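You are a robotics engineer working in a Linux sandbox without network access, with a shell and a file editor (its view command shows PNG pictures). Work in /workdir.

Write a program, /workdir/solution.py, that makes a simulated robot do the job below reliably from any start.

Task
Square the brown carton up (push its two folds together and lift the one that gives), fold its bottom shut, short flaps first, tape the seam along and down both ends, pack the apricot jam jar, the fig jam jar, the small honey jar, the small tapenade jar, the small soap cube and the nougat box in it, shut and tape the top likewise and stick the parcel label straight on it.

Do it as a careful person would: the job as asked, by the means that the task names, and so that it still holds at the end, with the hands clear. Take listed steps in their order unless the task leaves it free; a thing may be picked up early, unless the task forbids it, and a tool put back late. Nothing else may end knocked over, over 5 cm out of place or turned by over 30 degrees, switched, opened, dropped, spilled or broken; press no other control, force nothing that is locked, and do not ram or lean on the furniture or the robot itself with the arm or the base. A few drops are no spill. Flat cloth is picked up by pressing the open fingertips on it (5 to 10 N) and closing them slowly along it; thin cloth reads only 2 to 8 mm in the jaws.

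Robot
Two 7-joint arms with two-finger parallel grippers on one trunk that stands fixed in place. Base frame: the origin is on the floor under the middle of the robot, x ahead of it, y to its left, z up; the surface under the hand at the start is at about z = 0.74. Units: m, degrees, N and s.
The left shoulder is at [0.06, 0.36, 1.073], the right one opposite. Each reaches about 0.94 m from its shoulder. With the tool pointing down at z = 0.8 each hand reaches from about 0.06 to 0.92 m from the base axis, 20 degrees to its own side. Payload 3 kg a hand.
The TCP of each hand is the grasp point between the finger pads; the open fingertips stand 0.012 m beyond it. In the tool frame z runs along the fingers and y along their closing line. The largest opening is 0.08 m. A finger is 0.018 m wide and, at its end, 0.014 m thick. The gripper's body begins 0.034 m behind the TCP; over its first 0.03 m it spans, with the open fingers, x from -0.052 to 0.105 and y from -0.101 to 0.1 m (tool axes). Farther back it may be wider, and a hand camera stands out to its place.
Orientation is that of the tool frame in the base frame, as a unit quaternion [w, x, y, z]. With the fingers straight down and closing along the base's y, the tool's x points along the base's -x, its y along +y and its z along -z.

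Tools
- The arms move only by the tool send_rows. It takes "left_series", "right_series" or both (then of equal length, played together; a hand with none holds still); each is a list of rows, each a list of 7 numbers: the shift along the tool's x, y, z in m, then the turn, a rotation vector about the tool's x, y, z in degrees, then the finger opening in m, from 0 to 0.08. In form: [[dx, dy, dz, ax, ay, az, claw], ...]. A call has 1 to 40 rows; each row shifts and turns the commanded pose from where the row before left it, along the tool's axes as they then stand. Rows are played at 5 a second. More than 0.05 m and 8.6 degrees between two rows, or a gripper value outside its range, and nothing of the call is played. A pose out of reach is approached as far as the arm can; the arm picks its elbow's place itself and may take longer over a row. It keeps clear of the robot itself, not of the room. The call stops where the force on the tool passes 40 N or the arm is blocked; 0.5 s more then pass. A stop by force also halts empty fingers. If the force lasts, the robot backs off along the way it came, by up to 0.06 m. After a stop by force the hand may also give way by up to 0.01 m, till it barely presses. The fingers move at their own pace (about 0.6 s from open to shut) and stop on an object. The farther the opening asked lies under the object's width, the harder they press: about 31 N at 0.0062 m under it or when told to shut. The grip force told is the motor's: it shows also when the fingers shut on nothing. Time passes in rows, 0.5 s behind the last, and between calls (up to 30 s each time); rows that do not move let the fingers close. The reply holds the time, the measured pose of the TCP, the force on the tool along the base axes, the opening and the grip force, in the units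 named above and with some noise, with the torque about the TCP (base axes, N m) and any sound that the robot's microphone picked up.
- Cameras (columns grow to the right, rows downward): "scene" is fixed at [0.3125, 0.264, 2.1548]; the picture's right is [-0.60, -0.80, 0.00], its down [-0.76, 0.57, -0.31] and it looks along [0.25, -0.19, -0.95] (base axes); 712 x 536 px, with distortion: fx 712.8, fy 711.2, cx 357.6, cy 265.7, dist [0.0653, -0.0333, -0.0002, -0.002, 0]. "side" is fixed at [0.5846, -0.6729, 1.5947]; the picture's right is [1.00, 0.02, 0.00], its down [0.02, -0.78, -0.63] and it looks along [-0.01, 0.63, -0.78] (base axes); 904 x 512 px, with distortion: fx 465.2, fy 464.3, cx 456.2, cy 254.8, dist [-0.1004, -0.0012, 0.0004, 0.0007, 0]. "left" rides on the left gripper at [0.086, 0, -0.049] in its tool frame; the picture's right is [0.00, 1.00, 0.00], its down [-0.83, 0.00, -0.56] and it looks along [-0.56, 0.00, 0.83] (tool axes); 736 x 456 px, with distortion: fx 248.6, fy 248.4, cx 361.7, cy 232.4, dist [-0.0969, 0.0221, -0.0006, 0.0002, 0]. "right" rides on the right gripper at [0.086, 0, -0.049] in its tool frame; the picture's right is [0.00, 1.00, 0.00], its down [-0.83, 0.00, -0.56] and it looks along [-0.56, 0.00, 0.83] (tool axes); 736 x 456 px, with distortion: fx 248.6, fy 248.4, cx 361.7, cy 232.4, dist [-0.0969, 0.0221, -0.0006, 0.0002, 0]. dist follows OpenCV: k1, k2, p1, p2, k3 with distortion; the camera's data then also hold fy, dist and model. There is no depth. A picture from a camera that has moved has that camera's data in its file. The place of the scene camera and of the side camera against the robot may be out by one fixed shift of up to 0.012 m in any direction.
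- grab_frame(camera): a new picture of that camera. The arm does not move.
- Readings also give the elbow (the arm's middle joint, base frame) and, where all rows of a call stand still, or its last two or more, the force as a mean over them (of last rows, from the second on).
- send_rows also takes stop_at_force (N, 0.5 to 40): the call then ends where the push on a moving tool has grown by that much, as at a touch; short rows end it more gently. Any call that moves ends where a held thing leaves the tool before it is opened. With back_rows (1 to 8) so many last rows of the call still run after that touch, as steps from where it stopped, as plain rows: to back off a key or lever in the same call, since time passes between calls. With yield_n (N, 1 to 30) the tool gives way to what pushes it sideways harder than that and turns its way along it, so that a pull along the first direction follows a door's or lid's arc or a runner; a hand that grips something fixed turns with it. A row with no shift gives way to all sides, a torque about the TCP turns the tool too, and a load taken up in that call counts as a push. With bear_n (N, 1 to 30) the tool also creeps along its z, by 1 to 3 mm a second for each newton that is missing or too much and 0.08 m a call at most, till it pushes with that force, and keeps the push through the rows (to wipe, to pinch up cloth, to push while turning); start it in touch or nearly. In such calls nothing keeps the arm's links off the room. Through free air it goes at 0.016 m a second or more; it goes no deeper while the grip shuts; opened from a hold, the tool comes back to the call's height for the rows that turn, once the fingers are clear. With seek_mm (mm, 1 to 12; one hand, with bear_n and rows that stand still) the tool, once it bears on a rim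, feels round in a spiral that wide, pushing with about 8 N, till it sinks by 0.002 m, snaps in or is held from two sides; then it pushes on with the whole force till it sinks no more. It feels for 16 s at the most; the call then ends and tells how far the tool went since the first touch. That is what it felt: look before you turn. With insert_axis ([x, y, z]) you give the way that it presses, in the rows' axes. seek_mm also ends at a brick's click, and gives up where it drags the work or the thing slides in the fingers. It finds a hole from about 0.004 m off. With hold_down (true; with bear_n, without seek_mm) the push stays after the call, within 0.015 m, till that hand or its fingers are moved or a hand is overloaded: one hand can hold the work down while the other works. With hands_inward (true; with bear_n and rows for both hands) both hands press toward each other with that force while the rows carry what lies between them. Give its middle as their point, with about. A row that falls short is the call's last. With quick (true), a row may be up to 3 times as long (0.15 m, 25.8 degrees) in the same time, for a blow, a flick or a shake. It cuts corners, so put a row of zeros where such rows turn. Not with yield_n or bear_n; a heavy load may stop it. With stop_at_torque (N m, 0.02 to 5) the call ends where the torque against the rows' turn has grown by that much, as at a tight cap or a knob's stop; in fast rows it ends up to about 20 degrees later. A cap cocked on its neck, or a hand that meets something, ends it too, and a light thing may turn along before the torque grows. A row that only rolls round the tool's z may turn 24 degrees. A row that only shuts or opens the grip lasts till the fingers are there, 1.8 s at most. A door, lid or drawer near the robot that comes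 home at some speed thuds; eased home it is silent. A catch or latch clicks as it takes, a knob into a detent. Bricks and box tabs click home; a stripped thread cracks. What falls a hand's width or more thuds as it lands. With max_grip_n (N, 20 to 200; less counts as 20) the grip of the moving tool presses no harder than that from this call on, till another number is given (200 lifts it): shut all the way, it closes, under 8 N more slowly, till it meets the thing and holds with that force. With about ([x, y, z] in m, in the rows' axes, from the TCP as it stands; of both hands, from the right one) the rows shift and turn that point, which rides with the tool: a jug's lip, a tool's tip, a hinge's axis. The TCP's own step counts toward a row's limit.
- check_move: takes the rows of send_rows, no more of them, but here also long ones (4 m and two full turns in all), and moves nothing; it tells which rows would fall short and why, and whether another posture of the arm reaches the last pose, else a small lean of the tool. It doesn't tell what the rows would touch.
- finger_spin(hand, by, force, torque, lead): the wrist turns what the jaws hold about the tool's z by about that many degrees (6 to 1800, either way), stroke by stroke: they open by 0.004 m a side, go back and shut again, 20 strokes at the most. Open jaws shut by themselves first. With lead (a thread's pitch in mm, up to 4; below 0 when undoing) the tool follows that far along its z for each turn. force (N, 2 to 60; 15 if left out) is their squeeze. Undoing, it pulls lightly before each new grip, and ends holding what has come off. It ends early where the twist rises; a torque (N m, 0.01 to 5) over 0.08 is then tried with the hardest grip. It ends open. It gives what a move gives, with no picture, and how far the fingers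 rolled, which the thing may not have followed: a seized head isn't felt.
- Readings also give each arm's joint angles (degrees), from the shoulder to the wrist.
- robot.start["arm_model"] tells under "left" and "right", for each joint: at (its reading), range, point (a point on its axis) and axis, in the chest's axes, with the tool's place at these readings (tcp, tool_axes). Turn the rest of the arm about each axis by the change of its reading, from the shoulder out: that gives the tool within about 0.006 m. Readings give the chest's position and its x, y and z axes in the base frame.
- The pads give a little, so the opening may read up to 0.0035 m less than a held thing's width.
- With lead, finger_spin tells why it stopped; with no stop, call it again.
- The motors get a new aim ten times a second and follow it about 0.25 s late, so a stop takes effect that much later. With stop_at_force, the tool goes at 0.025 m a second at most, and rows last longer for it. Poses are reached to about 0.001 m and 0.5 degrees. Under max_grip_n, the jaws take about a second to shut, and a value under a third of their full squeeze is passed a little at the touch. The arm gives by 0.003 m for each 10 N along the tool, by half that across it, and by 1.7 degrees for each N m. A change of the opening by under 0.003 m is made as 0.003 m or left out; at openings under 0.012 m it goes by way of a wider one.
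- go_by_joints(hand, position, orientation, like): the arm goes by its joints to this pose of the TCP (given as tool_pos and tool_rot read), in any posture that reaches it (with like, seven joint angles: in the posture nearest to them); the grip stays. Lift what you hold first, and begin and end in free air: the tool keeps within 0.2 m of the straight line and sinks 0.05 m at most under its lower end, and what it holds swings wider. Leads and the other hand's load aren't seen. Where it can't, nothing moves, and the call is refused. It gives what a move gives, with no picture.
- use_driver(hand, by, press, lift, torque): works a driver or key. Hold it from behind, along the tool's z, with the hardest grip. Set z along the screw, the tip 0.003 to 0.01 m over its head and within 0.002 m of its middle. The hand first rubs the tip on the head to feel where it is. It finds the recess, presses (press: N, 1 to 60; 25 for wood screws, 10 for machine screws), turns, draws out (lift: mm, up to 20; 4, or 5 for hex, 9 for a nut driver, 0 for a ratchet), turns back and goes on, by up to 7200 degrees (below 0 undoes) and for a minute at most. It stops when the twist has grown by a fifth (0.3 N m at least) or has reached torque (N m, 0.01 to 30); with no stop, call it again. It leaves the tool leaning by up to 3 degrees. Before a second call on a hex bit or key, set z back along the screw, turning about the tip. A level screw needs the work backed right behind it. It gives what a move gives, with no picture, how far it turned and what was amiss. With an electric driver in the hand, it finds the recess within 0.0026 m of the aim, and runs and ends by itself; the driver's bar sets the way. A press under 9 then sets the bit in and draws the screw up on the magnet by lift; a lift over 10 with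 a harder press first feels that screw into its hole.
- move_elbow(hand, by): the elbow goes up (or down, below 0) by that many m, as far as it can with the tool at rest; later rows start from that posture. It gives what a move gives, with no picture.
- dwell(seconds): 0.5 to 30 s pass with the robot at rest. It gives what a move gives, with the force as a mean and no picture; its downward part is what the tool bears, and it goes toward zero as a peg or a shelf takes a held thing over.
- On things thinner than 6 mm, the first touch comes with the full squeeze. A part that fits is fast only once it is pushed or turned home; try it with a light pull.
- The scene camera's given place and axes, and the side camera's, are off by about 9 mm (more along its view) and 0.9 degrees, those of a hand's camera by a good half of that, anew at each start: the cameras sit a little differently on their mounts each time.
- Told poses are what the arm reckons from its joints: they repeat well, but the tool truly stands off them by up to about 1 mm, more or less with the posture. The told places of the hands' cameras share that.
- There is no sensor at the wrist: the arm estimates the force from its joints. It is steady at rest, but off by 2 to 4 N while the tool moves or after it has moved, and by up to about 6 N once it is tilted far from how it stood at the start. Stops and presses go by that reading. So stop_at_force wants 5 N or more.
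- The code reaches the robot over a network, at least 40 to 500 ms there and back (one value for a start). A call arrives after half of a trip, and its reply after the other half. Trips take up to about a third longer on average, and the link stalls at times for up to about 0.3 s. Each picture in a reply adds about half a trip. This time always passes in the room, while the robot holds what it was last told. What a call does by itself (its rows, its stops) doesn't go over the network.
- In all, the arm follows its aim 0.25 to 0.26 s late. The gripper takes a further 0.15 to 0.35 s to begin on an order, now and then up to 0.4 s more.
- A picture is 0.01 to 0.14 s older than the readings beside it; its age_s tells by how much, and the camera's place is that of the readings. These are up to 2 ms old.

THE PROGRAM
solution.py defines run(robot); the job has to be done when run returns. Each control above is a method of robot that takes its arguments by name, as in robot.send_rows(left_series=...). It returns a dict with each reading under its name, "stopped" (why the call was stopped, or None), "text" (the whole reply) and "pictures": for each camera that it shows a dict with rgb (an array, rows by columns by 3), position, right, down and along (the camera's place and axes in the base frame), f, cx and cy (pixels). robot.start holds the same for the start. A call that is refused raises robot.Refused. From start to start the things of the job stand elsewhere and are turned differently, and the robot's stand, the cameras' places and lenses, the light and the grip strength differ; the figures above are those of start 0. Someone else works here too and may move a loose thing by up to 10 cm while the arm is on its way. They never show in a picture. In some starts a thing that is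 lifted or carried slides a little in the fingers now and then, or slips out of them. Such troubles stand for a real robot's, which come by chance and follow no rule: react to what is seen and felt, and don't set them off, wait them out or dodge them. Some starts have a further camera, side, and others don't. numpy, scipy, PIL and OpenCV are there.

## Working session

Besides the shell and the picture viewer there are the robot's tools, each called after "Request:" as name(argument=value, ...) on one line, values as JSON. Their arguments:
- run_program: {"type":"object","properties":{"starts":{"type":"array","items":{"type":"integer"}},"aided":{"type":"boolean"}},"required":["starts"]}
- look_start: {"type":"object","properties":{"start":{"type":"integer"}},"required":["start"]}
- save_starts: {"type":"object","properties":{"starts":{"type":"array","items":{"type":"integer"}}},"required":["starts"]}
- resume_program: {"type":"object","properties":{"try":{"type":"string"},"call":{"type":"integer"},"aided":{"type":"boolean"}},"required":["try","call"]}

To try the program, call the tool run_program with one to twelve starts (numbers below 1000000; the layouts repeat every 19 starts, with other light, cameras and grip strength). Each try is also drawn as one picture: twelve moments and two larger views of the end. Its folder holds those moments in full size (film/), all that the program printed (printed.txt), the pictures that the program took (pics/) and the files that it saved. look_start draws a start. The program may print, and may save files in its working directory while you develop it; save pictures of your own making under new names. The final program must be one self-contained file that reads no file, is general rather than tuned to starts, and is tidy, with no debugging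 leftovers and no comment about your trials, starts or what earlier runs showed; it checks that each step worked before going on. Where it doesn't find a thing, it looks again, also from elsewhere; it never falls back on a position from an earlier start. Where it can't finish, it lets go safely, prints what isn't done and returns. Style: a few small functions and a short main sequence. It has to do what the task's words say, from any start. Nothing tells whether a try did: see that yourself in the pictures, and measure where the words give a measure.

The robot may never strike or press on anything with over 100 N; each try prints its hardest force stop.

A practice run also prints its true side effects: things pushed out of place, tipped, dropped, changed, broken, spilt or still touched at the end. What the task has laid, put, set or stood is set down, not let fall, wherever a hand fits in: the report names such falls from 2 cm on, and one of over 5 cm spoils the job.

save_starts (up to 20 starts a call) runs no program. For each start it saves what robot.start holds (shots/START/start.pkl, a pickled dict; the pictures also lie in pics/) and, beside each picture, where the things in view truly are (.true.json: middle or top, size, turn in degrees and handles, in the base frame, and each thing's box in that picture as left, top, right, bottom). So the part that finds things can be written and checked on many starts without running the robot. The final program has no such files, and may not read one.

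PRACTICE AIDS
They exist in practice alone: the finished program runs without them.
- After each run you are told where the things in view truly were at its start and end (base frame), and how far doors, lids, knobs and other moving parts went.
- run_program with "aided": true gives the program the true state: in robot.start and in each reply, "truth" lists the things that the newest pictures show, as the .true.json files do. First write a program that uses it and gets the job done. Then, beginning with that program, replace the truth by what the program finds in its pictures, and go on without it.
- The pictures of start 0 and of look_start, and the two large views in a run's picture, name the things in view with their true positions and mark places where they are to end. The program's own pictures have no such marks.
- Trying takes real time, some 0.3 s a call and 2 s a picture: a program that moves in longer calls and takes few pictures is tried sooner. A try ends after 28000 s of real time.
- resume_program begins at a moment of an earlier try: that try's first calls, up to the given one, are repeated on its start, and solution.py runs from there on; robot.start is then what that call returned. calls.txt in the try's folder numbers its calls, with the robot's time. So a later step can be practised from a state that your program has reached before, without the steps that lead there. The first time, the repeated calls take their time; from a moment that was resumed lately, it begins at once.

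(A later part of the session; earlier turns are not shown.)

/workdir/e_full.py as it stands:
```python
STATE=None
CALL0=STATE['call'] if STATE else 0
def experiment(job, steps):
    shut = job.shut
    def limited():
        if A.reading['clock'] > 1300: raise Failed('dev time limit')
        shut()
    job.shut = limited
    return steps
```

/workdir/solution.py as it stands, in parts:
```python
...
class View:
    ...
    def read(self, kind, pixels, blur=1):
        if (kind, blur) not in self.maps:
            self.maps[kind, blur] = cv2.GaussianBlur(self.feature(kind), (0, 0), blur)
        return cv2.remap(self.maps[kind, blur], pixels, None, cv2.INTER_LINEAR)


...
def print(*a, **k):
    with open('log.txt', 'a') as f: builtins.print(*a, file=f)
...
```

Request:
run_program(starts=[153,150,147,140], aided=true)

```text
start 153: the program ran to its end; ended at 118 s after 42 calls; force stops 0; side effects: pc label is still touched; picture: runs/078_start153/film.png
truly, at the start (base frame, m): brown carton middle [0.616, -0.018, 0.741], turned -71.0 degrees; apricot jam jar middle [0.778, 0.273, 0.774], turned -89.0 degrees; brown carton inside top [0.576, -0.032, 0.813], turned -71.0 degrees; fig jam jar middle [0.779, 0.191, 0.774], turned -89.0 degrees; small honey jar middle [0.863, 0.274, 0.774], turned -89.0 degrees; small tapenade jar middle [0.864, 0.192, 0.774], turned -89.0 degrees; small soap cube middle [0.693, 0.272, 0.767], turned -89.0 degrees; nougat box middle [0.694, 0.19, 0.765], turned -89.0 degrees; parcel label middle [0.74, -0.507, 0.815], turned -87.0 degrees; brown carton back bottom flap middle [0.582, -0.178, 0.75], turned to 0.0 degrees (shut 90.0, open 0.0); brown carton back wall middle [0.66, -0.151, 0.75],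 turned to 178.0 degrees (shut 90.0, open 0.0); brown carton right bottom flap middle [0.595, -0.205, 0.744], turned to -0.0 degrees (shut 90.0, open 0.0); brown carton front bottom flap middle [0.537, -0.045, 0.741], turned to 0.0 degrees (shut 90.0, open 0.0); green tape gun middle [0.664, -0.318, 0.769], turned 1.0 degrees; brown carton back top flap middle [0.739, -0.124, 0.75], turned to 0.0 degrees (shut 90.0, open 0.0); brown carton left bottom flap middle [0.531, -0.015, 0.747], turned to 0.0 degrees (shut 90.0, open 0.0)
truly, at the end (base frame, m): brown carton middle [0.616, -0.018, 0.741], turned -71.0 degrees; apricot jam jar middle [0.778, 0.273, 0.774], turned -89.0 degrees; brown carton inside top [0.576, -0.032, 0.813], turned -71.0 degrees; fig jam jar middle [0.779, 0.191, 0.774], turned -89.0 degrees; small honey jar middle [0.863, 0.274, 0.774], turned -89.0 degrees; small tapenade jar middle [0.864, 0.192, 0.774], turned -89.0 degrees; small soap cube middle [0.693, 0.272, 0.767], turned -89.0 degrees; nougat box middle [0.694, 0.19, 0.765], turned -89.0 degrees; parcel label middle [0.558, -0.003, 1.003], turned -90.0 degrees; brown carton left bottom flap middle [0.531, -0.015, 0.747], turned to 0.0 degrees (shut 90.0, open 0.0); brown carton front bottom flap middle [0.537, -0.045, 0.741], turned to 0.0 degrees (shut 90.0, open 0.0); brown carton left wall middle [0.606, 0.01, 0.747], turned to 2.0 degrees (shut 90.0, open 0.0); brown carton left top flap middle [0.681, 0.036, 0.747], turned to 0.0 degrees (shut 90.0, open 0.0); brown carton front top flap middle [0.694, 0.008, 0.741], turned to 0.0 degrees (shut 90.0, open 0.0); brown carton back bottom flap middle [0.582, -0.178, 0.75], turned to 0.0 degrees (shut 90.0, open 0.0); brown carton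 back wall middle [0.66, -0.151, 0.75], turned to 178.0 degrees (shut 90.0, open 0.0)
truly, parts that move: brown carton back bottom flap turns from 90 (shut) to 0 (open) degrees: 0 at the start, 0 to 0 on the way, 0 at the end; brown carton back wall turns from 90 (shut) to 0 (open) degrees: 178 at the start, 178 to 178 on the way, 178 at the end; brown carton right bottom flap turns from 90 (shut) to 0 (open) degrees: -0 at the start, -0 to -0 on the way, -0 at the end; brown carton front bottom flap turns from 90 (shut) to 0 (open) degrees: 0 at the start, 0 to 0 on the way, 0 at the end; brown carton back top flap turns from 90 (shut) to 0 (open) degrees: 0 at the start, 0 to 0 on the way, 0 at the end; brown carton left bottom flap turns from 90 (shut) to 0 (open) degrees: 0 at the start, 0 to 0 on the way, 0 at the end; brown carton right top flap turns from 90 (shut) to 0 (open) degrees: -0 at the start, -0 to -0 on the way, -0 at the end; brown carton right wall turns from 90 (shut) to 0 (open) degrees: 2 at the start, 2 to 2 on the way, 2 at the end

start 150: the program ran to its end; ended at 98 s after 38 calls; force stops 0; side effects: pc label is still touched; picture: runs/078_start150/film.png
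truly, at the start (base frame, m): brown carton middle [0.633, 0.06, 0.741], turned -64.0 degrees; apricot jam jar middle [0.627, 0.278, 0.774], turned 71.0 degrees; brown carton inside top [0.595, 0.041, 0.813], turned -64.0 degrees; fig jam jar middle [0.654, 0.355, 0.774], turned 71.0 degrees; small honey jar middle [0.546, 0.306, 0.774], turned 71.0 degrees; small tapenade jar middle [0.573, 0.383, 0.774], turned 71.0 degrees; small soap cube middle [0.707, 0.25, 0.767], turned 71.0 degrees; nougat box middle [0.734, 0.327, 0.765], turned 71.0 degrees; parcel label middle [0.664, -0.419, 0.815], turned -75.0 degrees; brown carton back bottom flap middle [0.62, -0.102, 0.75], turned to 0.0 degrees (shut 90.0, open 0.0); brown carton front bottom flap middle [0.559, 0.023, 0.741], turned to 0.0 degrees (shut 90.0, open 0.0); brown carton left bottom flap middle [0.548, 0.052, 0.747], turned to 0.0 degrees (shut 90.0, open 0.0); goods tray middle [0.64, 0.317, 0.748], turned 71.0 degrees; brown carton back wall middle [0.695, -0.066, 0.75], turned to 178.0 degrees (shut 90.0, open 0.0); brown carton left wall middle [0.62, 0.087, 0.747], turned to 2.0 degrees (shut 90.0, open 0.0); green tape gun middle [0.665, -0.246, 0.769], turned -4.0 degrees
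truly, at the end (base frame, m): brown carton middle [0.633, 0.06, 0.741], turned -64.0 degrees; apricot jam jar middle [0.627, 0.278, 0.774], turned 71.0 degrees; brown carton inside top [0.595, 0.041, 0.813], turned -64.0 degrees; fig jam jar middle [0.654, 0.355, 0.774], turned 71.0 degrees; small honey jar middle [0.546, 0.306, 0.774], turned 71.0 degrees; small tapenade jar middle [0.573, 0.383, 0.774], turned 71.0 degrees; small soap cube middle [0.707, 0.25, 0.767], turned 71.0 degrees; nougat box middle [0.734, 0.327, 0.765], turned 71.0 degrees; parcel label middle [0.556, -0.008, 1.002], turned -91.0 degrees; brown carton left bottom flap middle [0.548, 0.052, 0.747], turned to 0.0 degrees (shut 90.0, open 0.0); brown carton front bottom flap middle [0.559, 0.023, 0.741], turned to 0.0 degrees (shut 90.0, open 0.0); brown carton left wall middle [0.62, 0.087, 0.747], turned to 2.0 degrees (shut 90.0, open 0.0); brown carton back bottom flap middle [0.62, -0.102, 0.75], turned to 0.0 degrees (shut 90.0, open 0.0); goods tray middle [0.64, 0.317, 0.748], turned 71.0 degrees; brown carton back wall middle [0.695, -0.066, 0.75], turned to 178.0 degrees (shut 90.0, open 0.0); brown carton left top flap middle [0.691, 0.122, 0.747], turned to 0.0 degrees (shut 90.0, open 0.0)
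truly, parts that move: brown carton back bottom flap turns from 90 (shut) to 0 (open) degrees: 0 at the start, 0 to 0 on the way, 0 at the end; brown carton front bottom flap turns from 90 (shut) to 0 (open) degrees: 0 at the start, 0 to 0 on the way, 0 at the end; brown carton left bottom flap turns from 90 (shut) to 0 (open) degrees: 0 at the start, 0 to 0 on the way, 0 at the end; brown carton back wall turns from 90 (shut) to 0 (open) degrees: 178 at the start, 178 to 178 on the way, 178 at the end; brown carton left wall turns from 90 (shut) to 0 (open) degrees: 2 at the start, 2 to 2 on the way, 2 at the end; brown carton back top flap turns from 90 (shut) to 0 (open) degrees: 0 at the start, 0 to 0 on the way, 0 at the end; brown carton right bottom flap turns from 90 (shut) to 0 (open) degrees: -0 at the start, -0 to -0 on the way, -0 at the end; brown carton right top flap turns from 90 (shut) to 0 (open) degrees: -0 at the start, -0 to -0 on the way, -0 at the end

start 147: the program ran to its end; ended at 76 s after 38 calls; force stops 0; side effects: pc label is still touched; picture: runs/078_start147/film.png
truly, at the start (base frame, m): brown carton middle [0.608, 0.135, 0.741], turned -80.0 degrees; apricot jam jar middle [0.751, 0.424, 0.774], turned -166.0 degrees; brown carton inside top [0.567, 0.128, 0.813], turned -80.0 degrees; fig jam jar middle [0.671, 0.404, 0.774], turned -166.0 degrees; small honey jar middle [0.771, 0.342, 0.774], turned -166.0 degrees; small tapenade jar middle [0.692, 0.322, 0.774], turned -166.0 degrees; small soap cube middle [0.73, 0.507, 0.767], turned -166.0 degrees; nougat box middle [0.65, 0.487, 0.765], turned -166.0 degrees; parcel label middle [0.715, -0.356, 0.815], turned -107.0 degrees; brown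 carton back bottom flap middle [0.55, -0.016, 0.75], turned to 0.0 degrees (shut 90.0, open 0.0); brown carton back wall middle [0.632, -0.003, 0.75], turned to 178.0 degrees (shut 90.0, open 0.0); brown carton front bottom flap middle [0.527, 0.121, 0.741], turned to 0.0 degrees (shut 90.0, open 0.0); green tape gun middle [0.648, -0.177, 0.769], turned -10.0 degrees; brown carton left bottom flap middle [0.525, 0.152, 0.747], turned to 0.0 degrees (shut 90.0, open 0.0); brown carton back top flap middle [0.714, 0.011, 0.75], turned to 0.0 degrees (shut 90.0, open 0.0); brown carton left wall middle [0.603, 0.165, 0.747], turned to 2.0 degrees (shut 90.0, open 0.0)
truly, at the end (base frame, m): brown carton middle [0.608, 0.135, 0.741], turned -80.0 degrees; apricot jam jar middle [0.751, 0.424, 0.774], turned -166.0 degrees; brown carton inside top [0.567, 0.128, 0.813], turned -80.0 degrees; fig jam jar middle [0.671, 0.404, 0.774], turned -166.0 degrees; small honey jar middle [0.771, 0.342, 0.774], turned -166.0 degrees; small tapenade jar middle [0.692, 0.322, 0.774], turned -166.0 degrees; small soap cube middle [0.73, 0.507, 0.767], turned -166.0 degrees; nougat box middle [0.65, 0.487, 0.765], turned -166.0 degrees; parcel label middle [0.558, 0.002, 1.001], turned -91.0 degrees; brown carton back bottom flap middle [0.55, -0.016, 0.75], turned to 0.0 degrees (shut 90.0, open 0.0); brown carton back wall middle [0.632, -0.003, 0.75], turned to 178.0 degrees (shut 90.0, open 0.0); brown carton front bottom flap middle [0.527, 0.121, 0.741], turned to 0.0 degrees (shut 90.0, open 0.0); brown carton left bottom flap middle [0.525, 0.152, 0.747], turned to 0.0 degrees (shut 90.0, open 0.0); goods tray middle [0.711, 0.414, 0.748], turned -166.0 degrees; brown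 carton left wall middle [0.603, 0.165, 0.747], turned to 2.0 degrees (shut 90.0, open 0.0); brown carton back top flap middle [0.714, 0.011, 0.75], turned to 0.0 degrees (shut 90.0, open 0.0)
truly, parts that move: brown carton back bottom flap turns from 90 (shut) to 0 (open) degrees: 0 at the start, 0 to 0 on the way, 0 at the end; brown carton back wall turns from 90 (shut) to 0 (open) degrees: 178 at the start, 178 to 178 on the way, 178 at the end; brown carton front bottom flap turns from 90 (shut) to 0 (open) degrees: 0 at the start, 0 to 0 on the way, 0 at the end; brown carton left bottom flap turns from 90 (shut) to 0 (open) degrees: 0 at the start, 0 to 0 on the way, 0 at the end; brown carton back top flap turns from 90 (shut) to 0 (open) degrees: 0 at the start, 0 to 0 on the way, 0 at the end; brown carton left wall turns from 90 (shut) to 0 (open) degrees: 2 at the start, 2 to 2 on the way, 2 at the end; brown carton left top flap turns from 90 (shut) to 0 (open) degrees: 0 at the start, 0 to 0 on the way, 0 at the end; brown carton right bottom flap turns from 90 (shut) to 0 (open) degrees: -0 at the start, -0 to -0 on the way, -0 at the end

start 140: the program ran to its end; ended at 112 s after 40 calls; force stops 0; side effects: pc label is still touched; picture: runs/078_start140/film.png
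truly, at the start (base frame, m): brown carton middle [0.631, 0.037, 0.741], turned -103.0 degrees; apricot jam jar middle [0.714, 0.342, 0.774], turned -22.0 degrees; brown carton inside top [0.59, 0.046, 0.813], turned -103.0 degrees; fig jam jar middle [0.79, 0.311, 0.774], turned -22.0 degrees; small honey jar middle [0.746, 0.421, 0.774], turned -22.0 degrees; small tapenade jar middle [0.822, 0.39, 0.774], turned -22.0 degrees; small soap cube middle [0.682, 0.263, 0.767], turned -22.0 degrees; nougat box middle [0.758, 0.233, 0.765], turned -22.0 degrees; parcel label middle [0.714, -0.51, 0.815], turned -90.0 degrees; brown carton back wall middle [0.599, -0.1, 0.75], turned to 178.0 degrees (shut 90.0, open 0.0); brown carton back bottom flap middle [0.518, -0.081, 0.75], turned to 0.0 degrees (shut 90.0, open 0.0); brown carton back top flap middle [0.679, -0.118, 0.75], turned to 0.0 degrees (shut 90.0, open 0.0); green tape gun middle [0.659, -0.355, 0.769], turned 0.0 degrees; brown carton front bottom flap middle [0.55, 0.056, 0.741], turned to 0.0 degrees (shut 90.0, open 0.0); brown carton left wall middle [0.637, 0.066, 0.747], turned to 2.0 degrees (shut 90.0, open 0.0); brown carton front top flap middle [0.711, 0.018, 0.741], turned to 0.0 degrees (shut 90.0, open 0.0)
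truly, at the end (base frame, m): brown carton middle [0.631, 0.037, 0.741], turned -103.0 degrees; apricot jam jar middle [0.714, 0.342, 0.774], turned -22.0 degrees; brown carton inside top [0.59, 0.046, 0.813], turned -103.0 degrees; fig jam jar middle [0.79, 0.311, 0.774], turned -22.0 degrees; small honey jar middle [0.746, 0.421, 0.774], turned -22.0 degrees; small tapenade jar middle [0.822, 0.39, 0.774], turned -22.0 degrees; small soap cube middle [0.682, 0.263, 0.767], turned -22.0 degrees; nougat box middle [0.758, 0.233, 0.765], turned -22.0 degrees; parcel label middle [0.563, -0.005, 0.999], turned -90.0 degrees; brown carton back bottom flap middle [0.518, -0.081, 0.75], turned to 0.0 degrees (shut 90.0, open 0.0); brown carton front bottom flap middle [0.55, 0.056, 0.741], turned to 0.0 degrees (shut 90.0, open 0.0); brown carton left bottom flap middle [0.56, 0.084, 0.747], turned to 0.0 degrees (shut 90.0, open 0.0); brown carton back wall middle [0.599, -0.1, 0.75], turned to 178.0 degrees (shut 90.0, open 0.0); brown carton left wall middle [0.637, 0.066, 0.747], turned to 2.0 degrees (shut 90.0, open 0.0); brown carton back top flap middle [0.679, -0.118, 0.75], turned to 0.0 degrees (shut 90.0, open 0.0); brown carton left top flap middle [0.715, 0.048, 0.747], turned to 0.0 degrees (shut 90.0, open 0.0)
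truly, parts that move: brown carton back wall turns from 90 (shut) to 0 (open) degrees: 178 at the start, 178 to 178 on the way, 178 at the end; brown carton back bottom flap turns from 90 (shut) to 0 (open) degrees: 0 at the start, 0 to 0 on the way, 0 at the end; brown carton back top flap turns from 90 (shut) to 0 (open) degrees: 0 at the start, 0 to 0 on the way, 0 at the end; brown carton front bottom flap turns from 90 (shut) to 0 (open) degrees: 0 at the start, 0 to 0 on the way, 0 at the end; brown carton left wall turns from 90 (shut) to 0 (open) degrees: 2 at the start, 2 to 2 on the way, 2 at the end; brown carton front top flap turns from 90 (shut) to 0 (open) degrees: 0 at the start, 0 to 0 on the way, 0 at the end; brown carton left bottom flap turns from 90 (shut) to 0 (open) degrees: 0 at the start, 0 to 0 on the way, 0 at the end; brown carton right top flap turns from 90 (shut) to 0 (open) degrees: -0 at the start, -0 to -0 on the way, -0 at the end
```

```bash
cd /workdir; for s in 153 150 147 140; do echo == $s; grep -h 'CASE\|FAILED\|Trouble\|find label' runs/078_start$s/log.txt | cut -c1-160; done
```

```text
== 153
   > 7 find label 741,-508,3 n0 true 740,-507,815 y-87 t0 [0.44, 0.69, 0.72] 2s
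   > 9 find label 739,-508,3 n0 true 740,-507,815 y-87 t0 [0.7] 1s
CASE pinch -1 -26,10,14,121,98,19,-19
CASE skip 0 tries 1 mid 113,-84,-68,126,-76,92,-209 0,-0,-0
CASE   carton tries 1 37,1,-1,131,-88,19,-158
CASE   low ok 31,15,7,129,-117,25,-127
CASE back -24,10,12,121,97,19,-18
CASE skip 1 tries 2 mid 113,-84,-68,126,-77,92,-208 0,-0,0
CASE   carton tries 2 39,1,-4,131,-89,19,-158
CASE   low ok 39,15,-2,129,-118,23,-125
CASE back -21,10,8,121,98,19,-18
CASE skip 3 tries 3 mid -64,-33,70,130,45,59,73 -1,-1,-0
CASE   carton tries 3 -54,-45,99,132,78,6,74
CASE   low ok -63,-61,113,125,122,8,46
== 150
   > 3 find label 663,-415,15 n0 true 664,-419,815 y-75 t0 [0.9] 1s
   > 5 find label 663,-414,15 n0 true 664,-419,815 y-75 t0 [0.88] 1s
CASE pinch -1 -14,-4,5,137,97,28,-23
CASE skip 0 tries 1 mid 113,-84,-68,126,-76,92,-209 0,0,0
CASE   carton tries 1 36,1,-0,131,-89,19,-158
CASE   low ok 31,15,7,129,-117,25,-127
CASE back -6,-4,-3,137,97,28,-24
CASE skip 1 tries 2 mid 113,-84,-68,126,-76,92,-209 0,0,0
CASE   carton tries 2 39,1,-4,131,-88,19,-159
CASE   low ok 40,15,-2,129,-117,23,-125
CASE back -2,-4,-7,137,97,27,-23
CASE skip 3 tries 3 mid -15,-11,28,132,14,47,94 -0,-0,0
CASE   carton tries 3 -54,-44,99,133,74,5,77
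CASE   low ok -63,-60,114,125,122,8,45
== 147
   > 3 find label 714,-357,-16 n0 true 715,-356,815 y-107 t0 [0.92] 1s
   > 5 find label 715,-359,-17 n0 true 715,-356,815 y-107 t0 [0.93] 1s
CASE pinch 1 3,10,12,121,-80,60,12
CASE skip 0 tries 1 mid 7,1,20,119,-37,74,-44 0,0,1
CASE   carton tries 1 39,16,15,111,-64,78,10
CASE   low ok 40,28,14,112,-70,74,23
CASE back 4,11,11,121,-80,60,12
CASE skip 1 tries 2 mid 10,1,18,120,-37,73,-44 -0,1,1
CASE   carton tries 2 38,16,16,111,-64,78,10
CASE   low ok 40,28,14,112,-70,74,23
CASE back 4,10,10,121,-80,60,12
CASE skip 3 tries 3 mid 12,1,16,119,-37,73,-44 -1,1,0
CASE   carton tries 3 34,17,21,111,-66,79,11
CASE   low ok 36,29,19,113,-72,76,24
== 140
   > 5 find label 708,-509,-0 n0 true 714,-510,815 y-90 t0 [0.47, 0.82] 2s
   > 7 find label 708,-509,-0 n0 true 714,-510,815 y-90 t0 [0.82] 1s
CASE pinch -1 -18,5,6,126,104,18,-23
CASE skip 0 tries 1 mid 113,-84,-68,126,-77,92,-208 -0,0,-0
CASE   carton tries 1 36,1,-1,131,-89,19,-158
CASE   low ok 31,15,7,129,-117,25,-127
CASE back -13,5,0,126,104,19,-22
CASE skip 1 tries 2 mid 113,-84,-68,126,-76,92,-209 -0,-0,-1
CASE   carton tries 2 36,1,0,131,-89,19,-157
CASE   low ok 32,15,6,129,-118,25,-126
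CASE back -14,5,1,126,104,19,-22
CASE skip 3 tries 3 mid -64,-32,70,130,45,59,73 -0,-0,-0
CASE   carton tries 3 -54,-45,99,132,78,6,74
CASE   low ok -63,-61,113,125,122,8,46
```

```bash
cd /workdir; cp e_full.py e.py; ./B clean; diff solution_077.py solution.py; grep -n '#D\|note(\|inhand\|snap(\|open(' solution.py; python -c "exec(open('solution.py').read()); print('loads')"; cp solution.py solution_079.py; rm -rf src_079; cp -r src src_079
```

```text
UNDEFINED hand in top
UNDEFINED side in top
UNDEFINED form in top
UNDEFINED angle in top
unused ['flat_shape', 'run']
1063a1064,1074
> def wind_to(arms, joints, pos, rot):
>     """Takes the right hand to a pose in a new posture; where no way there is found, it tries again from nearer by."""
>     for part in (0.35, 0.5, 0.5):
>         with suppress(Failed):
>             return arms.posture('right', joints, pos, rot)
>         with suppress(OutOfReach):
>             arms.shift('right', part * (pos - arms.aim['right'][0]))
>     with suppress(OutOfReach):
>         arms.go('right', pos, rot)
> 
> 
1070c1081
<     arms.posture('right', pinch.at_feeder, *on_label(pinch, bend + 0.15 * Z, ahead, 35)[:2])
---
>     wind_to(arms, pinch.at_feeder, *on_label(pinch, bend + 0.15 * Z, ahead, 35)[:2])
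1089,1091c1100,1101
<     arms.posture('right', *midway)
<     with suppress(Failed):
<         arms.posture('right', pinch.at_carton, *on_label(pinch, vec(0.56, 0, 1.02), X, 40)[:2])
---
>     wind_to(arms, *midway)
>     wind_to(arms, pinch.at_carton, *on_label(pinch, vec(0.56, 0, 1.02), X, 40)[:2])
loads
```

Request:
run_program(starts=[153,162,163,164,165,224,225,226,227,228,229])

```text
start 153: the program ran to its end; ended at 2010 s after 708 calls; force stops 0; side effects: none; picture: runs/079_start153/film.png
truly, at the start (base frame, m): brown carton middle [0.616, -0.018, 0.741], turned -71.0 degrees; apricot jam jar middle [0.778, 0.273, 0.774], turned -89.0 degrees; brown carton inside top [0.576, -0.032, 0.813], turned -71.0 degrees; fig jam jar middle [0.779, 0.191, 0.774], turned -89.0 degrees; small honey jar middle [0.863, 0.274, 0.774], turned -89.0 degrees; small tapenade jar middle [0.864, 0.192, 0.774], turned -89.0 degrees; small soap cube middle [0.693, 0.272, 0.767], turned -89.0 degrees; nougat box middle [0.694, 0.19, 0.765], turned -89.0 degrees; parcel label middle [0.74, -0.507, 0.815], turned -87.0 degrees; brown carton back bottom flap middle [0.582, -0.178, 0.75], turned to 0.0 degrees (shut 90.0, open 0.0); brown carton back wall middle [0.66, -0.151, 0.75], turned to 178.0 degrees (shut 90.0, open 0.0); brown carton right bottom flap middle [0.595, -0.205, 0.744], turned to -0.0 degrees (shut 90.0, open 0.0); brown carton front bottom flap middle [0.537, -0.045, 0.741], turned to 0.0 degrees (shut 90.0, open 0.0); green tape gun middle [0.664, -0.318, 0.769], turned 1.0 degrees; brown carton back top flap middle [0.739, -0.124, 0.75], turned to 0.0 degrees (shut 90.0, open 0.0); brown carton left bottom flap middle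 [0.531, -0.015, 0.747], turned to 0.0 degrees (shut 90.0, open 0.0)
truly, at the end (base frame, m): brown carton middle [0.574, 0.035, 0.789], turned -2.0 degrees; apricot jam jar middle [0.639, -0.068, 0.775], turned -179.0 degrees; brown carton inside top [0.572, -0.037, 0.747], turned -2.0 degrees; fig jam jar middle [0.642, -0.001, 0.775], turned -86.0 degrees; small honey jar middle [0.504, -0.064, 0.775], turned -90.0 degrees; small tapenade jar middle [0.502, 0.003, 0.775], turned -89.0 degrees; small soap cube middle [0.574, -0.069, 0.765], turned -92.0 degrees; nougat box middle [0.575, 0.0, 0.763], turned -91.0 degrees; parcel label middle [0.566, -0.012, 0.838], turned -92.0 degrees; brown carton back top flap middle [0.575, -0.073, 0.836], turned to 90.1 degrees (shut 90.0, open 0.0); brown carton left top flap middle [0.508, -0.034, 0.833], turned to 89.9 degrees (shut 90.0, open 0.0); brown carton back wall middle [0.573, -0.108, 0.789], turned to 91.7 degrees (shut 90.0, open 0.0); brown carton left wall middle [0.472, -0.034, 0.789], turned to 88.3 degrees (shut 90.0, open 0.0); brown carton front top flap middle [0.573, -0.001, 0.836], turned to 90.2 degrees (shut 90.0, open 0.0); brown carton right top flap middle [0.64, -0.04, 0.833], turned to 89.9 degrees (shut 90.0, open 0.0); green tape gun middle [0.668, -0.313, 0.769], turned 5.0 degrees
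truly, parts that move: brown carton back bottom flap turns from 90 (shut) to 0 (open) degrees: 0 at the start, -56.6 to 90.3 on the way, 90 at the end; brown carton back wall turns from 90 (shut) to 0 (open) degrees: 178 at the start, 46.7 to 178 on the way, 91.7 at the end; brown carton right bottom flap turns from 90 (shut) to 0 (open) degrees: -0 at the start, -0 to 102.9 on the way, 89.7 at the end; brown carton front bottom flap turns from 90 (shut) to 0 (open) degrees: 0 at the start, -57 to 90.3 on the way, 90 at the end; brown carton back top flap turns from 90 (shut) to 0 (open) degrees: 0 at the start, -122.9 to 90.3 on the way, 90.1 at the end; brown carton left bottom flap turns from 90 (shut) to 0 (open) degrees: 0 at the start, 0 to 102.8 on the way, 89.7 at the end; brown carton right top flap turns from 90 (shut) to 0 (open) degrees: -0 at the start, -96.9 to 112.4 on the way, 89.9 at the end; brown carton left wall turns from 90 (shut) to 0 (open) degrees: 2 at the start, 2 to 133.3 on the way, 88.3 at the end
Trouble: stopped in row 22 (right hand): the held thing left the tool; the commanded pose is now the measured one
Trouble: stopped in row 5 (left hand): the held thing left the tool; the commanded pose is now the measured one
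Trouble: stopped in row 8 (right hand): the held thing left the tool; the commanded pose is now the measured one
Trouble: stopped in row 15 (right hand): the held thing left the tool; the commanded pose is now the measured one

start 162: the program ran to its end; ended at 957 s after 417 calls; force stops 0; side effects: none; picture: runs/079_start162/film.png
truly, at the start (base frame, m): brown carton middle [0.607, 0.088, 0.741], turned -99.0 degrees; apricot jam jar middle [0.74, 0.411, 0.774], turned -137.0 degrees; brown carton inside top [0.565, 0.094, 0.813], turned -99.0 degrees; fig jam jar middle [0.68, 0.355, 0.774], turned -137.0 degrees; small honey jar middle [0.798, 0.348, 0.774], turned -137.0 degrees; small tapenade jar middle [0.737, 0.292, 0.774], turned -137.0 degrees; small soap cube middle [0.683, 0.473, 0.767], turned -137.0 degrees; nougat box middle [0.622, 0.418, 0.765], turned -137.0 degrees; parcel label middle [0.637, -0.414, 0.815], turned -82.0 degrees; brown carton back bottom flap middle [0.503, -0.037, 0.75], turned to 0.0 degrees (shut 90.0, open 0.0); goods tray middle [0.71, 0.383, 0.748], turned -137.0 degrees; brown carton back wall middle [0.585, -0.05, 0.75], turned to 178.0 degrees (shut 90.0, open 0.0); brown carton front bottom flap middle [0.525, 0.101, 0.741], turned to 0.0 degrees (shut 90.0, open 0.0); brown carton left bottom flap middle [0.533, 0.13, 0.747], turned to 0.0 degrees (shut 90.0, open 0.0); brown carton left wall middle [0.612, 0.117, 0.747], turned to 2.0 degrees (shut 90.0, open 0.0); brown carton back top flap middle [0.667, -0.063, 0.75], turned to 0.0 degrees (shut 90.0, open 0.0)
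truly, at the end (base frame, m): brown carton middle [0.567, 0.058, 0.789], turned 0.0 degrees; apricot jam jar middle [0.639, -0.041, 0.775], turned -135.0 degrees; brown carton inside top [0.568, -0.014, 0.747], turned 0.0 degrees; fig jam jar middle [0.638, 0.024, 0.775], turned -136.0 degrees; small honey jar middle [0.503, -0.042, 0.775], turned -135.0 degrees; small tapenade jar middle [0.498, 0.024, 0.775], turned -135.0 degrees; small soap cube middle [0.569, -0.043, 0.765], turned -180.0 degrees; nougat box middle [0.568, 0.023, 0.763], turned -180.0 degrees; parcel label middle [0.565, 0.014, 0.838], turned -89.0 degrees; brown carton back top flap middle [0.569, -0.05, 0.836], turned to 90.1 degrees (shut 90.0, open 0.0); brown carton left top flap middle [0.502, -0.014, 0.833], turned to 89.9 degrees (shut 90.0, open 0.0); green tape gun middle [0.611, -0.223, 0.769], turned -7.0 degrees; brown carton back wall middle [0.569, -0.085, 0.789], turned to 90.5 degrees (shut 90.0, open 0.0); brown carton front top flap middle [0.567, 0.022, 0.836], turned to 90.2 degrees (shut 90.0, open 0.0); label feeder middle [0.662, -0.411, 0.777], turned -82.0 degrees; brown carton left wall middle [0.467, -0.014, 0.789], turned to 89.5 degrees (shut 90.0, open 0.0)
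truly, parts that move: brown carton back bottom flap turns from 90 (shut) to 0 (open) degrees: 0 at the start, -57.4 to 90.3 on the way, 90 at the end; brown carton back wall turns from 90 (shut) to 0 (open) degrees: 178 at the start, 45.5 to 178 on the way, 90.5 at the end; brown carton front bottom flap turns from 90 (shut) to 0 (open) degrees: 0 at the start, -57.1 to 90.3 on the way, 90 at the end; brown carton left bottom flap turns from 90 (shut) to 0 (open) degrees: 0 at the start, 0 to 102.3 on the way, 89.7 at the end; brown carton left wall turns from 90 (shut) to 0 (open) degrees: 2 at the start, 2 to 134.5 on the way, 89.5 at the end; brown carton back top flap turns from 90 (shut) to 0 (open) degrees: 0 at the start, -125 to 90.3 on the way, 90.1 at the end; brown carton right bottom flap turns from 90 (shut) to 0 (open) degrees: -0 at the start, -0 to 103.2 on the way, 89.7 at the end; brown carton right wall turns from 90 (shut) to 0 (open) degrees: 2 at the start, 2 to 89.6 on the way, 89.5 at the end

start 163: the program ran to its end; ended at 1109 s after 412 calls; force stops 0; side effects: none; picture: runs/079_start163/film.png
truly, at the start (base frame, m): brown carton middle [0.611, 0.073, 0.741], turned -16.0 degrees; apricot jam jar middle [0.775, 0.374, 0.774], turned -108.0 degrees; brown carton inside top [0.599, 0.033, 0.813], turned -16.0 degrees; fig jam jar middle [0.75, 0.296, 0.774], turned -108.0 degrees; small honey jar middle [0.856, 0.348, 0.774], turned -108.0 degrees; small tapenade jar middle [0.831, 0.27, 0.774], turned -108.0 degrees; small soap cube middle [0.694, 0.4, 0.767], turned -108.0 degrees; nougat box middle [0.669, 0.321, 0.765], turned -108.0 degrees; parcel label middle [0.674, -0.517, 0.815], turned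 -78.0 degrees; brown carton back bottom flap middle [0.723, -0.045, 0.75], turned to 0.0 degrees (shut 90.0, open 0.0); brown carton front bottom flap middle [0.588, -0.006, 0.741], turned to 0.0 degrees (shut 90.0, open 0.0); green tape gun middle [0.648, -0.298, 0.769], turned 0.0 degrees; brown carton right bottom flap middle [0.753, -0.05, 0.744], turned to -0.0 degrees (shut 90.0, open 0.0); brown carton left bottom flap middle [0.56, 0.005, 0.747], turned to 0.0 degrees (shut 90.0, open 0.0); brown carton back wall middle [0.746, 0.035, 0.75], turned to 178.0 degrees (shut 90.0, open 0.0); brown carton left top flap middle [0.604, 0.158, 0.747], turned to 0.0 degrees (shut 90.0, open 0.0)
truly, at the end (base frame, m): brown carton middle [0.573, 0.049, 0.789], turned 0.0 degrees; apricot jam jar middle [0.643, -0.051, 0.775], turned -108.0 degrees; brown carton inside top [0.572, -0.022, 0.747], turned 0.0 degrees; fig jam jar middle [0.642, 0.015, 0.775], turned -108.0 degrees; small honey jar middle [0.503, -0.052, 0.775], turned -110.0 degrees; small tapenade jar middle [0.504, 0.014, 0.775], turned -108.0 degrees; small soap cube middle [0.574, -0.053, 0.765], turned -90.0 degrees; nougat box middle [0.575, 0.014, 0.763], turned -90.0 degrees; parcel label middle [0.563, 0.004, 0.838], turned -90.0 degrees; brown carton back top flap middle [0.574, -0.058, 0.836], turned to 90.1 degrees (shut 90.0, open 0.0); brown carton left top flap middle [0.507, -0.022, 0.833], turned to 89.9 degrees (shut 90.0, open 0.0); brown carton back wall middle [0.573, -0.094, 0.789], turned to 90.7 degrees (shut 90.0, open 0.0); brown carton front top flap middle [0.572, 0.014, 0.836], turned to 90.2 degrees (shut 90.0, open 0.0); green tape gun middle [0.65, -0.294, 0.769],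 turned 1.0 degrees; brown carton left wall middle [0.471, -0.022, 0.789], turned to 89.3 degrees (shut 90.0, open 0.0); brown carton right top flap middle [0.639, -0.023, 0.833], turned to 89.9 degrees (shut 90.0, open 0.0)
truly, parts that move: brown carton back bottom flap turns from 90 (shut) to 0 (open) degrees: 0 at the start, -56.3 to 90.3 on the way, 90 at the end; brown carton front bottom flap turns from 90 (shut) to 0 (open) degrees: 0 at the start, -57.5 to 90.3 on the way, 90 at the end; brown carton right bottom flap turns from 90 (shut) to 0 (open) degrees: -0 at the start, -0 to 102.9 on the way, 89.7 at the end; brown carton left bottom flap turns from 90 (shut) to 0 (open) degrees: 0 at the start, 0 to 102.6 on the way, 89.7 at the end; brown carton back wall turns from 90 (shut) to 0 (open) degrees: 178 at the start, 45.6 to 178 on the way, 90.7 at the end; brown carton left top flap turns from 90 (shut) to 0 (open) degrees: 0 at the start, -98.9 to 112.7 on the way, 89.9 at the end; brown carton front top flap turns from 90 (shut) to 0 (open) degrees: 0 at the start, -144.9 to 90.3 on the way, 90.2 at the end; brown carton left wall turns from 90 (shut) to 0 (open) degrees: 2 at the start, 2 to 104.1 on the way, 89.3 at the end

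start 164: the program ran to its end; ended at 951 s after 386 calls; force stops 0; side effects: none; picture: runs/079_start164/film.png
truly, at the start (base frame, m): brown carton middle [0.572, -0.003, 0.741], turned -95.0 degrees; apricot jam jar middle [0.705, 0.26, 0.774], turned -100.0 degrees; brown carton inside top [0.53, 0.001, 0.813], turned -95.0 degrees; fig jam jar middle [0.691, 0.179, 0.774], turned -100.0 degrees; small honey jar middle [0.789, 0.245, 0.774], turned -100.0 degrees; small tapenade jar middle [0.774, 0.165, 0.774], turned -100.0 degrees; small soap cube middle [0.621, 0.275, 0.767], turned -100.0 degrees; nougat box middle [0.607, 0.194, 0.765], turned -100.0 degrees; parcel label middle [0.636, -0.512, 0.815], turned -83.0 degrees; brown carton back wall middle [0.559, -0.143, 0.75], turned to 178.0 degrees (shut 90.0, open 0.0); brown carton back bottom flap middle [0.477, -0.135, 0.75], turned to 0.0 degrees (shut 90.0, open 0.0); brown carton right wall middle [0.557, -0.173, 0.744], turned to 2.0 degrees (shut 90.0, open 0.0); brown carton right bottom flap middle [0.477, -0.165, 0.744], turned to -0.0 degrees (shut 90.0, open 0.0); goods tray middle [0.698, 0.22, 0.748], turned -100.0 degrees; brown carton back top flap middle [0.642, -0.15, 0.75], turned to 0.0 degrees (shut 90.0, open 0.0); brown carton front bottom flap middle [0.49, 0.004, 0.741], turned to 0.0 degrees (shut 90.0, open 0.0)
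truly, at the end (base frame, m): brown carton middle [0.57, 0.032, 0.789], turned -1.0 degrees; brown carton inside top [0.569, -0.04, 0.747], turned -1.0 degrees; fig jam jar middle [0.64, -0.003, 0.775], turned -98.0 degrees; small tapenade jar middle [0.501, -0.003, 0.775], turned -99.0 degrees; small soap cube middle [0.571, -0.07, 0.765], turned -91.0 degrees; nougat box middle [0.571, -0.004, 0.763], turned -91.0 degrees; parcel label middle [0.568, -0.015, 0.838], turned -90.0 degrees; brown carton back top flap middle [0.57, -0.076, 0.836], turned to 90.0 degrees (shut 90.0, open 0.0); brown carton left top flap middle [0.504, -0.039, 0.833], turned to 89.8 degrees (shut 90.0, open 0.0); green tape gun middle [0.586, -0.325, 0.769], turned -16.0 degrees; brown carton back wall middle [0.57, -0.111, 0.789], turned to 90.7 degrees (shut 90.0, open 0.0); brown carton left wall middle [0.468, -0.039, 0.789], turned to 89.3 degrees (shut 90.0, open 0.0); brown carton front top flap middle [0.57, -0.004, 0.836], turned to 90.2 degrees (shut 90.0, open 0.0); brown carton right top flap middle [0.636, -0.041, 0.833], turned to 89.8 degrees (shut 90.0, open 0.0); brown carton back bottom flap middle [0.57, -0.076, 0.741], turned to 90.0 degrees (shut 90.0, open 0.0); brown carton left bottom flap middle [0.504, -0.039, 0.745], turned to 89.7 degrees (shut 90.0, open 0.0)
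truly, parts that move: brown carton back wall turns from 90 (shut) to 0 (open) degrees: 178 at the start, 46 to 178 on the way, 90.7 at the end; brown carton back bottom flap turns from 90 (shut) to 0 (open) degrees: 0 at the start, -57.1 to 90.3 on the way, 90 at the end; brown carton right wall turns from 90 (shut) to 0 (open) degrees: 2 at the start, 2 to 134 on the way, 89.3 at the end; brown carton right bottom flap turns from 90 (shut) to 0 (open) degrees: -0 at the start, -0 to 103 on the way, 89.7 at the end; brown carton back top flap turns from 90 (shut) to 0 (open) degrees: 0 at the start, -123.2 to 90.3 on the way, 90 at the end; brown carton front bottom flap turns from 90 (shut) to 0 (open) degrees: 0 at the start, -56.5 to 90.3 on the way, 90 at the end; brown carton left bottom flap turns from 90 (shut) to 0 (open) degrees: 0 at the start, 0 to 102.6 on the way, 89.7 at the end; brown carton right top flap turns from 90 (shut) to 0 (open) degrees: -0 at the start, -97.7 to 112.4 on the way, 89.8 at the end

start 165: the program ran to its end; ended at 1051 s after 415 calls; force stops 0; side effects: none; picture: runs/079_start165/film.png
truly, at the start (base frame, m): brown carton middle [0.579, 0.154, 0.741], turned -90.0 degrees; apricot jam jar middle [0.694, 0.478, 0.774], turned -47.0 degrees; brown carton inside top [0.537, 0.154, 0.813], turned -90.0 degrees; fig jam jar middle [0.75, 0.419, 0.774], turned -47.0 degrees; small honey jar middle [0.756, 0.537, 0.774], turned -47.0 degrees; small tapenade jar middle [0.812, 0.477, 0.774], turned -47.0 degrees; small soap cube middle [0.632, 0.42, 0.767], turned -47.0 degrees; nougat box middle [0.688, 0.36, 0.765], turned -47.0 degrees; parcel label middle [0.64, -0.364, 0.815], turned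 -76.0 degrees; brown carton back wall middle [0.58, 0.014, 0.75], turned to 178.0 degrees (shut 90.0, open 0.0); brown carton back bottom flap middle [0.497, 0.013, 0.75], turned to 0.0 degrees (shut 90.0, open 0.0); brown carton back top flap middle [0.663, 0.015, 0.75], turned to 0.0 degrees (shut 90.0, open 0.0); brown carton front bottom flap middle [0.496, 0.153, 0.741], turned to 0.0 degrees (shut 90.0, open 0.0); brown carton left wall middle [0.579, 0.184, 0.747], turned to 2.0 degrees (shut 90.0, open 0.0); brown carton left bottom flap middle [0.499, 0.183, 0.747], turned to 0.0 degrees (shut 90.0, open 0.0); brown carton front top flap middle [0.662, 0.155, 0.741], turned to 0.0 degrees (shut 90.0, open 0.0)
truly, at the end (base frame, m): brown carton middle [0.573, 0.086, 0.789], turned -1.0 degrees; apricot jam jar middle [0.639, -0.017, 0.775], turned -46.0 degrees; brown carton inside top [0.572, 0.014, 0.747], turned -1.0 degrees; fig jam jar middle [0.642, 0.049, 0.775], turned -45.0 degrees; small honey jar middle [0.504, -0.017, 0.775], turned -46.0 degrees; small tapenade jar middle [0.503, 0.051, 0.775], turned -46.0 degrees; small soap cube middle [0.572, -0.016, 0.765], turned -91.0 degrees; nougat box middle [0.573, 0.05, 0.763], turned -91.0 degrees; parcel label middle [0.565, 0.043, 0.838], turned -90.0 degrees; brown carton front top flap middle [0.573, 0.05, 0.836], turned to 90.2 degrees (shut 90.0, open 0.0); brown carton left top flap middle [0.507, 0.015, 0.833], turned to 89.9 degrees (shut 90.0, open 0.0); green tape gun middle [0.614, -0.199, 0.769], turned 0.0 degrees; brown carton back top flap middle [0.573, -0.022, 0.836], turned to 90.1 degrees (shut 90.0, open 0.0); label feeder middle [0.665, -0.358, 0.777], turned -76.0 degrees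; brown carton back wall middle [0.572, -0.058, 0.789], turned to 90.6 degrees (shut 90.0, open 0.0); brown carton left wall middle [0.471, 0.015, 0.789], turned to 89.4 degrees (shut 90.0, open 0.0)
truly, parts that move: brown carton back wall turns from 90 (shut) to 0 (open) degrees: 178 at the start, 45.6 to 178 on the way, 90.6 at the end; brown carton back bottom flap turns from 90 (shut) to 0 (open) degrees: 0 at the start, -56.7 to 90.3 on the way, 90 at the end; brown carton back top flap turns from 90 (shut) to 0 (open) degrees: 0 at the start, -124 to 90.3 on the way, 90.1 at the end; brown carton front bottom flap turns from 90 (shut) to 0 (open) degrees: 0 at the start, -57.6 to 90.3 on the way, 90 at the end; brown carton left wall turns from 90 (shut) to 0 (open) degrees: 2 at the start, 2 to 104.5 on the way, 89.4 at the end; brown carton left bottom flap turns from 90 (shut) to 0 (open) degrees: 0 at the start, 0 to 102.7 on the way, 89.7 at the end; brown carton front top flap turns from 90 (shut) to 0 (open) degrees: 0 at the start, -145.6 to 90.3 on the way, 90.2 at the end; brown carton left top flap turns from 90 (shut) to 0 (open) degrees: 0 at the start, -99 to 113.1 on the way, 89.9 at the end
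Trouble: stopped in row 8 (left hand): the held thing left the tool; the commanded pose is now the measured one

start 224: the program ran to its end; ended at 1101 s after 416 calls; force stops 0; side effects: none; picture: runs/079_start224/film.png
truly, at the start (base frame, m): brown carton middle [0.653, 0.184, 0.741], turned -103.0 degrees; apricot jam jar middle [0.591, 0.487, 0.774], turned -86.0 degrees; brown carton inside top [0.612, 0.194, 0.813], turned -103.0 degrees; fig jam jar middle [0.596, 0.405, 0.774], turned -86.0 degrees; small honey jar middle [0.675, 0.492, 0.774], turned -86.0 degrees; small tapenade jar middle [0.681, 0.411, 0.774], turned -86.0 degrees; small soap cube middle [0.506, 0.482, 0.767], turned -86.0 degrees; nougat box middle [0.511, 0.4, 0.765], turned -86.0 degrees; parcel label middle [0.6, -0.363, 0.815], turned -86.0 degrees; goods tray middle [0.593, 0.446, 0.748], turned -86.0 degrees; brown carton back top flap middle [0.702, 0.029, 0.75], turned to 0.0 degrees (shut 90.0, open 0.0); brown carton right top flap middle [0.692, 0.001, 0.744], turned to -0.0 degrees (shut 90.0, open 0.0); brown carton back wall middle [0.621, 0.048, 0.75], turned to 178.0 degrees (shut 90.0, open 0.0); green tape gun middle [0.605, -0.169, 0.769], turned 11.0 degrees; brown carton right bottom flap middle [0.537, 0.037, 0.744], turned to -0.0 degrees (shut 90.0, open 0.0); brown carton back bottom flap middle [0.541, 0.067, 0.75], turned to 0.0 degrees (shut 90.0, open 0.0)
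truly, at the end (base frame, m): brown carton middle [0.573, 0.115, 0.789], turned 0.0 degrees; apricot jam jar middle [0.642, 0.014, 0.775], turned -85.0 degrees; brown carton inside top [0.572, 0.043, 0.747], turned 0.0 degrees; fig jam jar middle [0.643, 0.082, 0.775], turned -85.0 degrees; small honey jar middle [0.504, 0.014, 0.775], turned -86.0 degrees; small tapenade jar middle [0.507, 0.082, 0.775], turned -85.0 degrees; small soap cube middle [0.574, 0.012, 0.765], turned -90.0 degrees; nougat box middle [0.574, 0.08, 0.763], turned -90.0 degrees; parcel label middle [0.568, 0.067, 0.838], turned -90.0 degrees; brown carton front top flap middle [0.573, 0.079, 0.836], turned to 90.2 degrees (shut 90.0, open 0.0); brown carton left top flap middle [0.507, 0.044, 0.833], turned to 89.9 degrees (shut 90.0, open 0.0); label feeder middle [0.625, -0.361, 0.777], turned -86.0 degrees; brown carton left wall middle [0.471, 0.044, 0.789], turned to 89.7 degrees (shut 90.0, open 0.0); green tape gun middle [0.606, -0.164, 0.769], turned 12.0 degrees; brown carton back top flap middle [0.573, 0.007, 0.836], turned to 90.0 degrees (shut 90.0, open 0.0); brown carton right top flap middle [0.639, 0.043, 0.833], turned to 89.9 degrees (shut 90.0, open 0.0)
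truly, parts that move: brown carton back top flap turns from 90 (shut) to 0 (open) degrees: 0 at the start, -123.9 to 90.3 on the way, 90 at the end; brown carton right top flap turns from 90 (shut) to 0 (open) degrees: -0 at the start, -98.9 to 113.3 on the way, 89.9 at the end; brown carton back wall turns from 90 (shut) to 0 (open) degrees: 178 at the start, 45.7 to 178 on the way, 90.3 at the end; brown carton right bottom flap turns from 90 (shut) to 0 (open) degrees: -0 at the start, -0 to 102.7 on the way, 89.7 at the end; brown carton back bottom flap turns from 90 (shut) to 0 (open) degrees: 0 at the start, -57.2 to 90.3 on the way, 90 at the end; brown carton left bottom flap turns from 90 (shut) to 0 (open) degrees: 0 at the start, 0 to 102.6 on the way, 89.7 at the end; brown carton front bottom flap turns from 90 (shut) to 0 (open) degrees: 0 at the start, -56.5 to 90.3 on the way, 90 at the end; brown carton left wall turns from 90 (shut) to 0 (open) degrees: 2 at the start, 2 to 106.5 on the way, 89.7 at the end

start 225: the program ran to its end; ended at 949 s after 398 calls; force stops 1, the hardest at 40 N; side effects: none; picture: runs/079_start225/film.png
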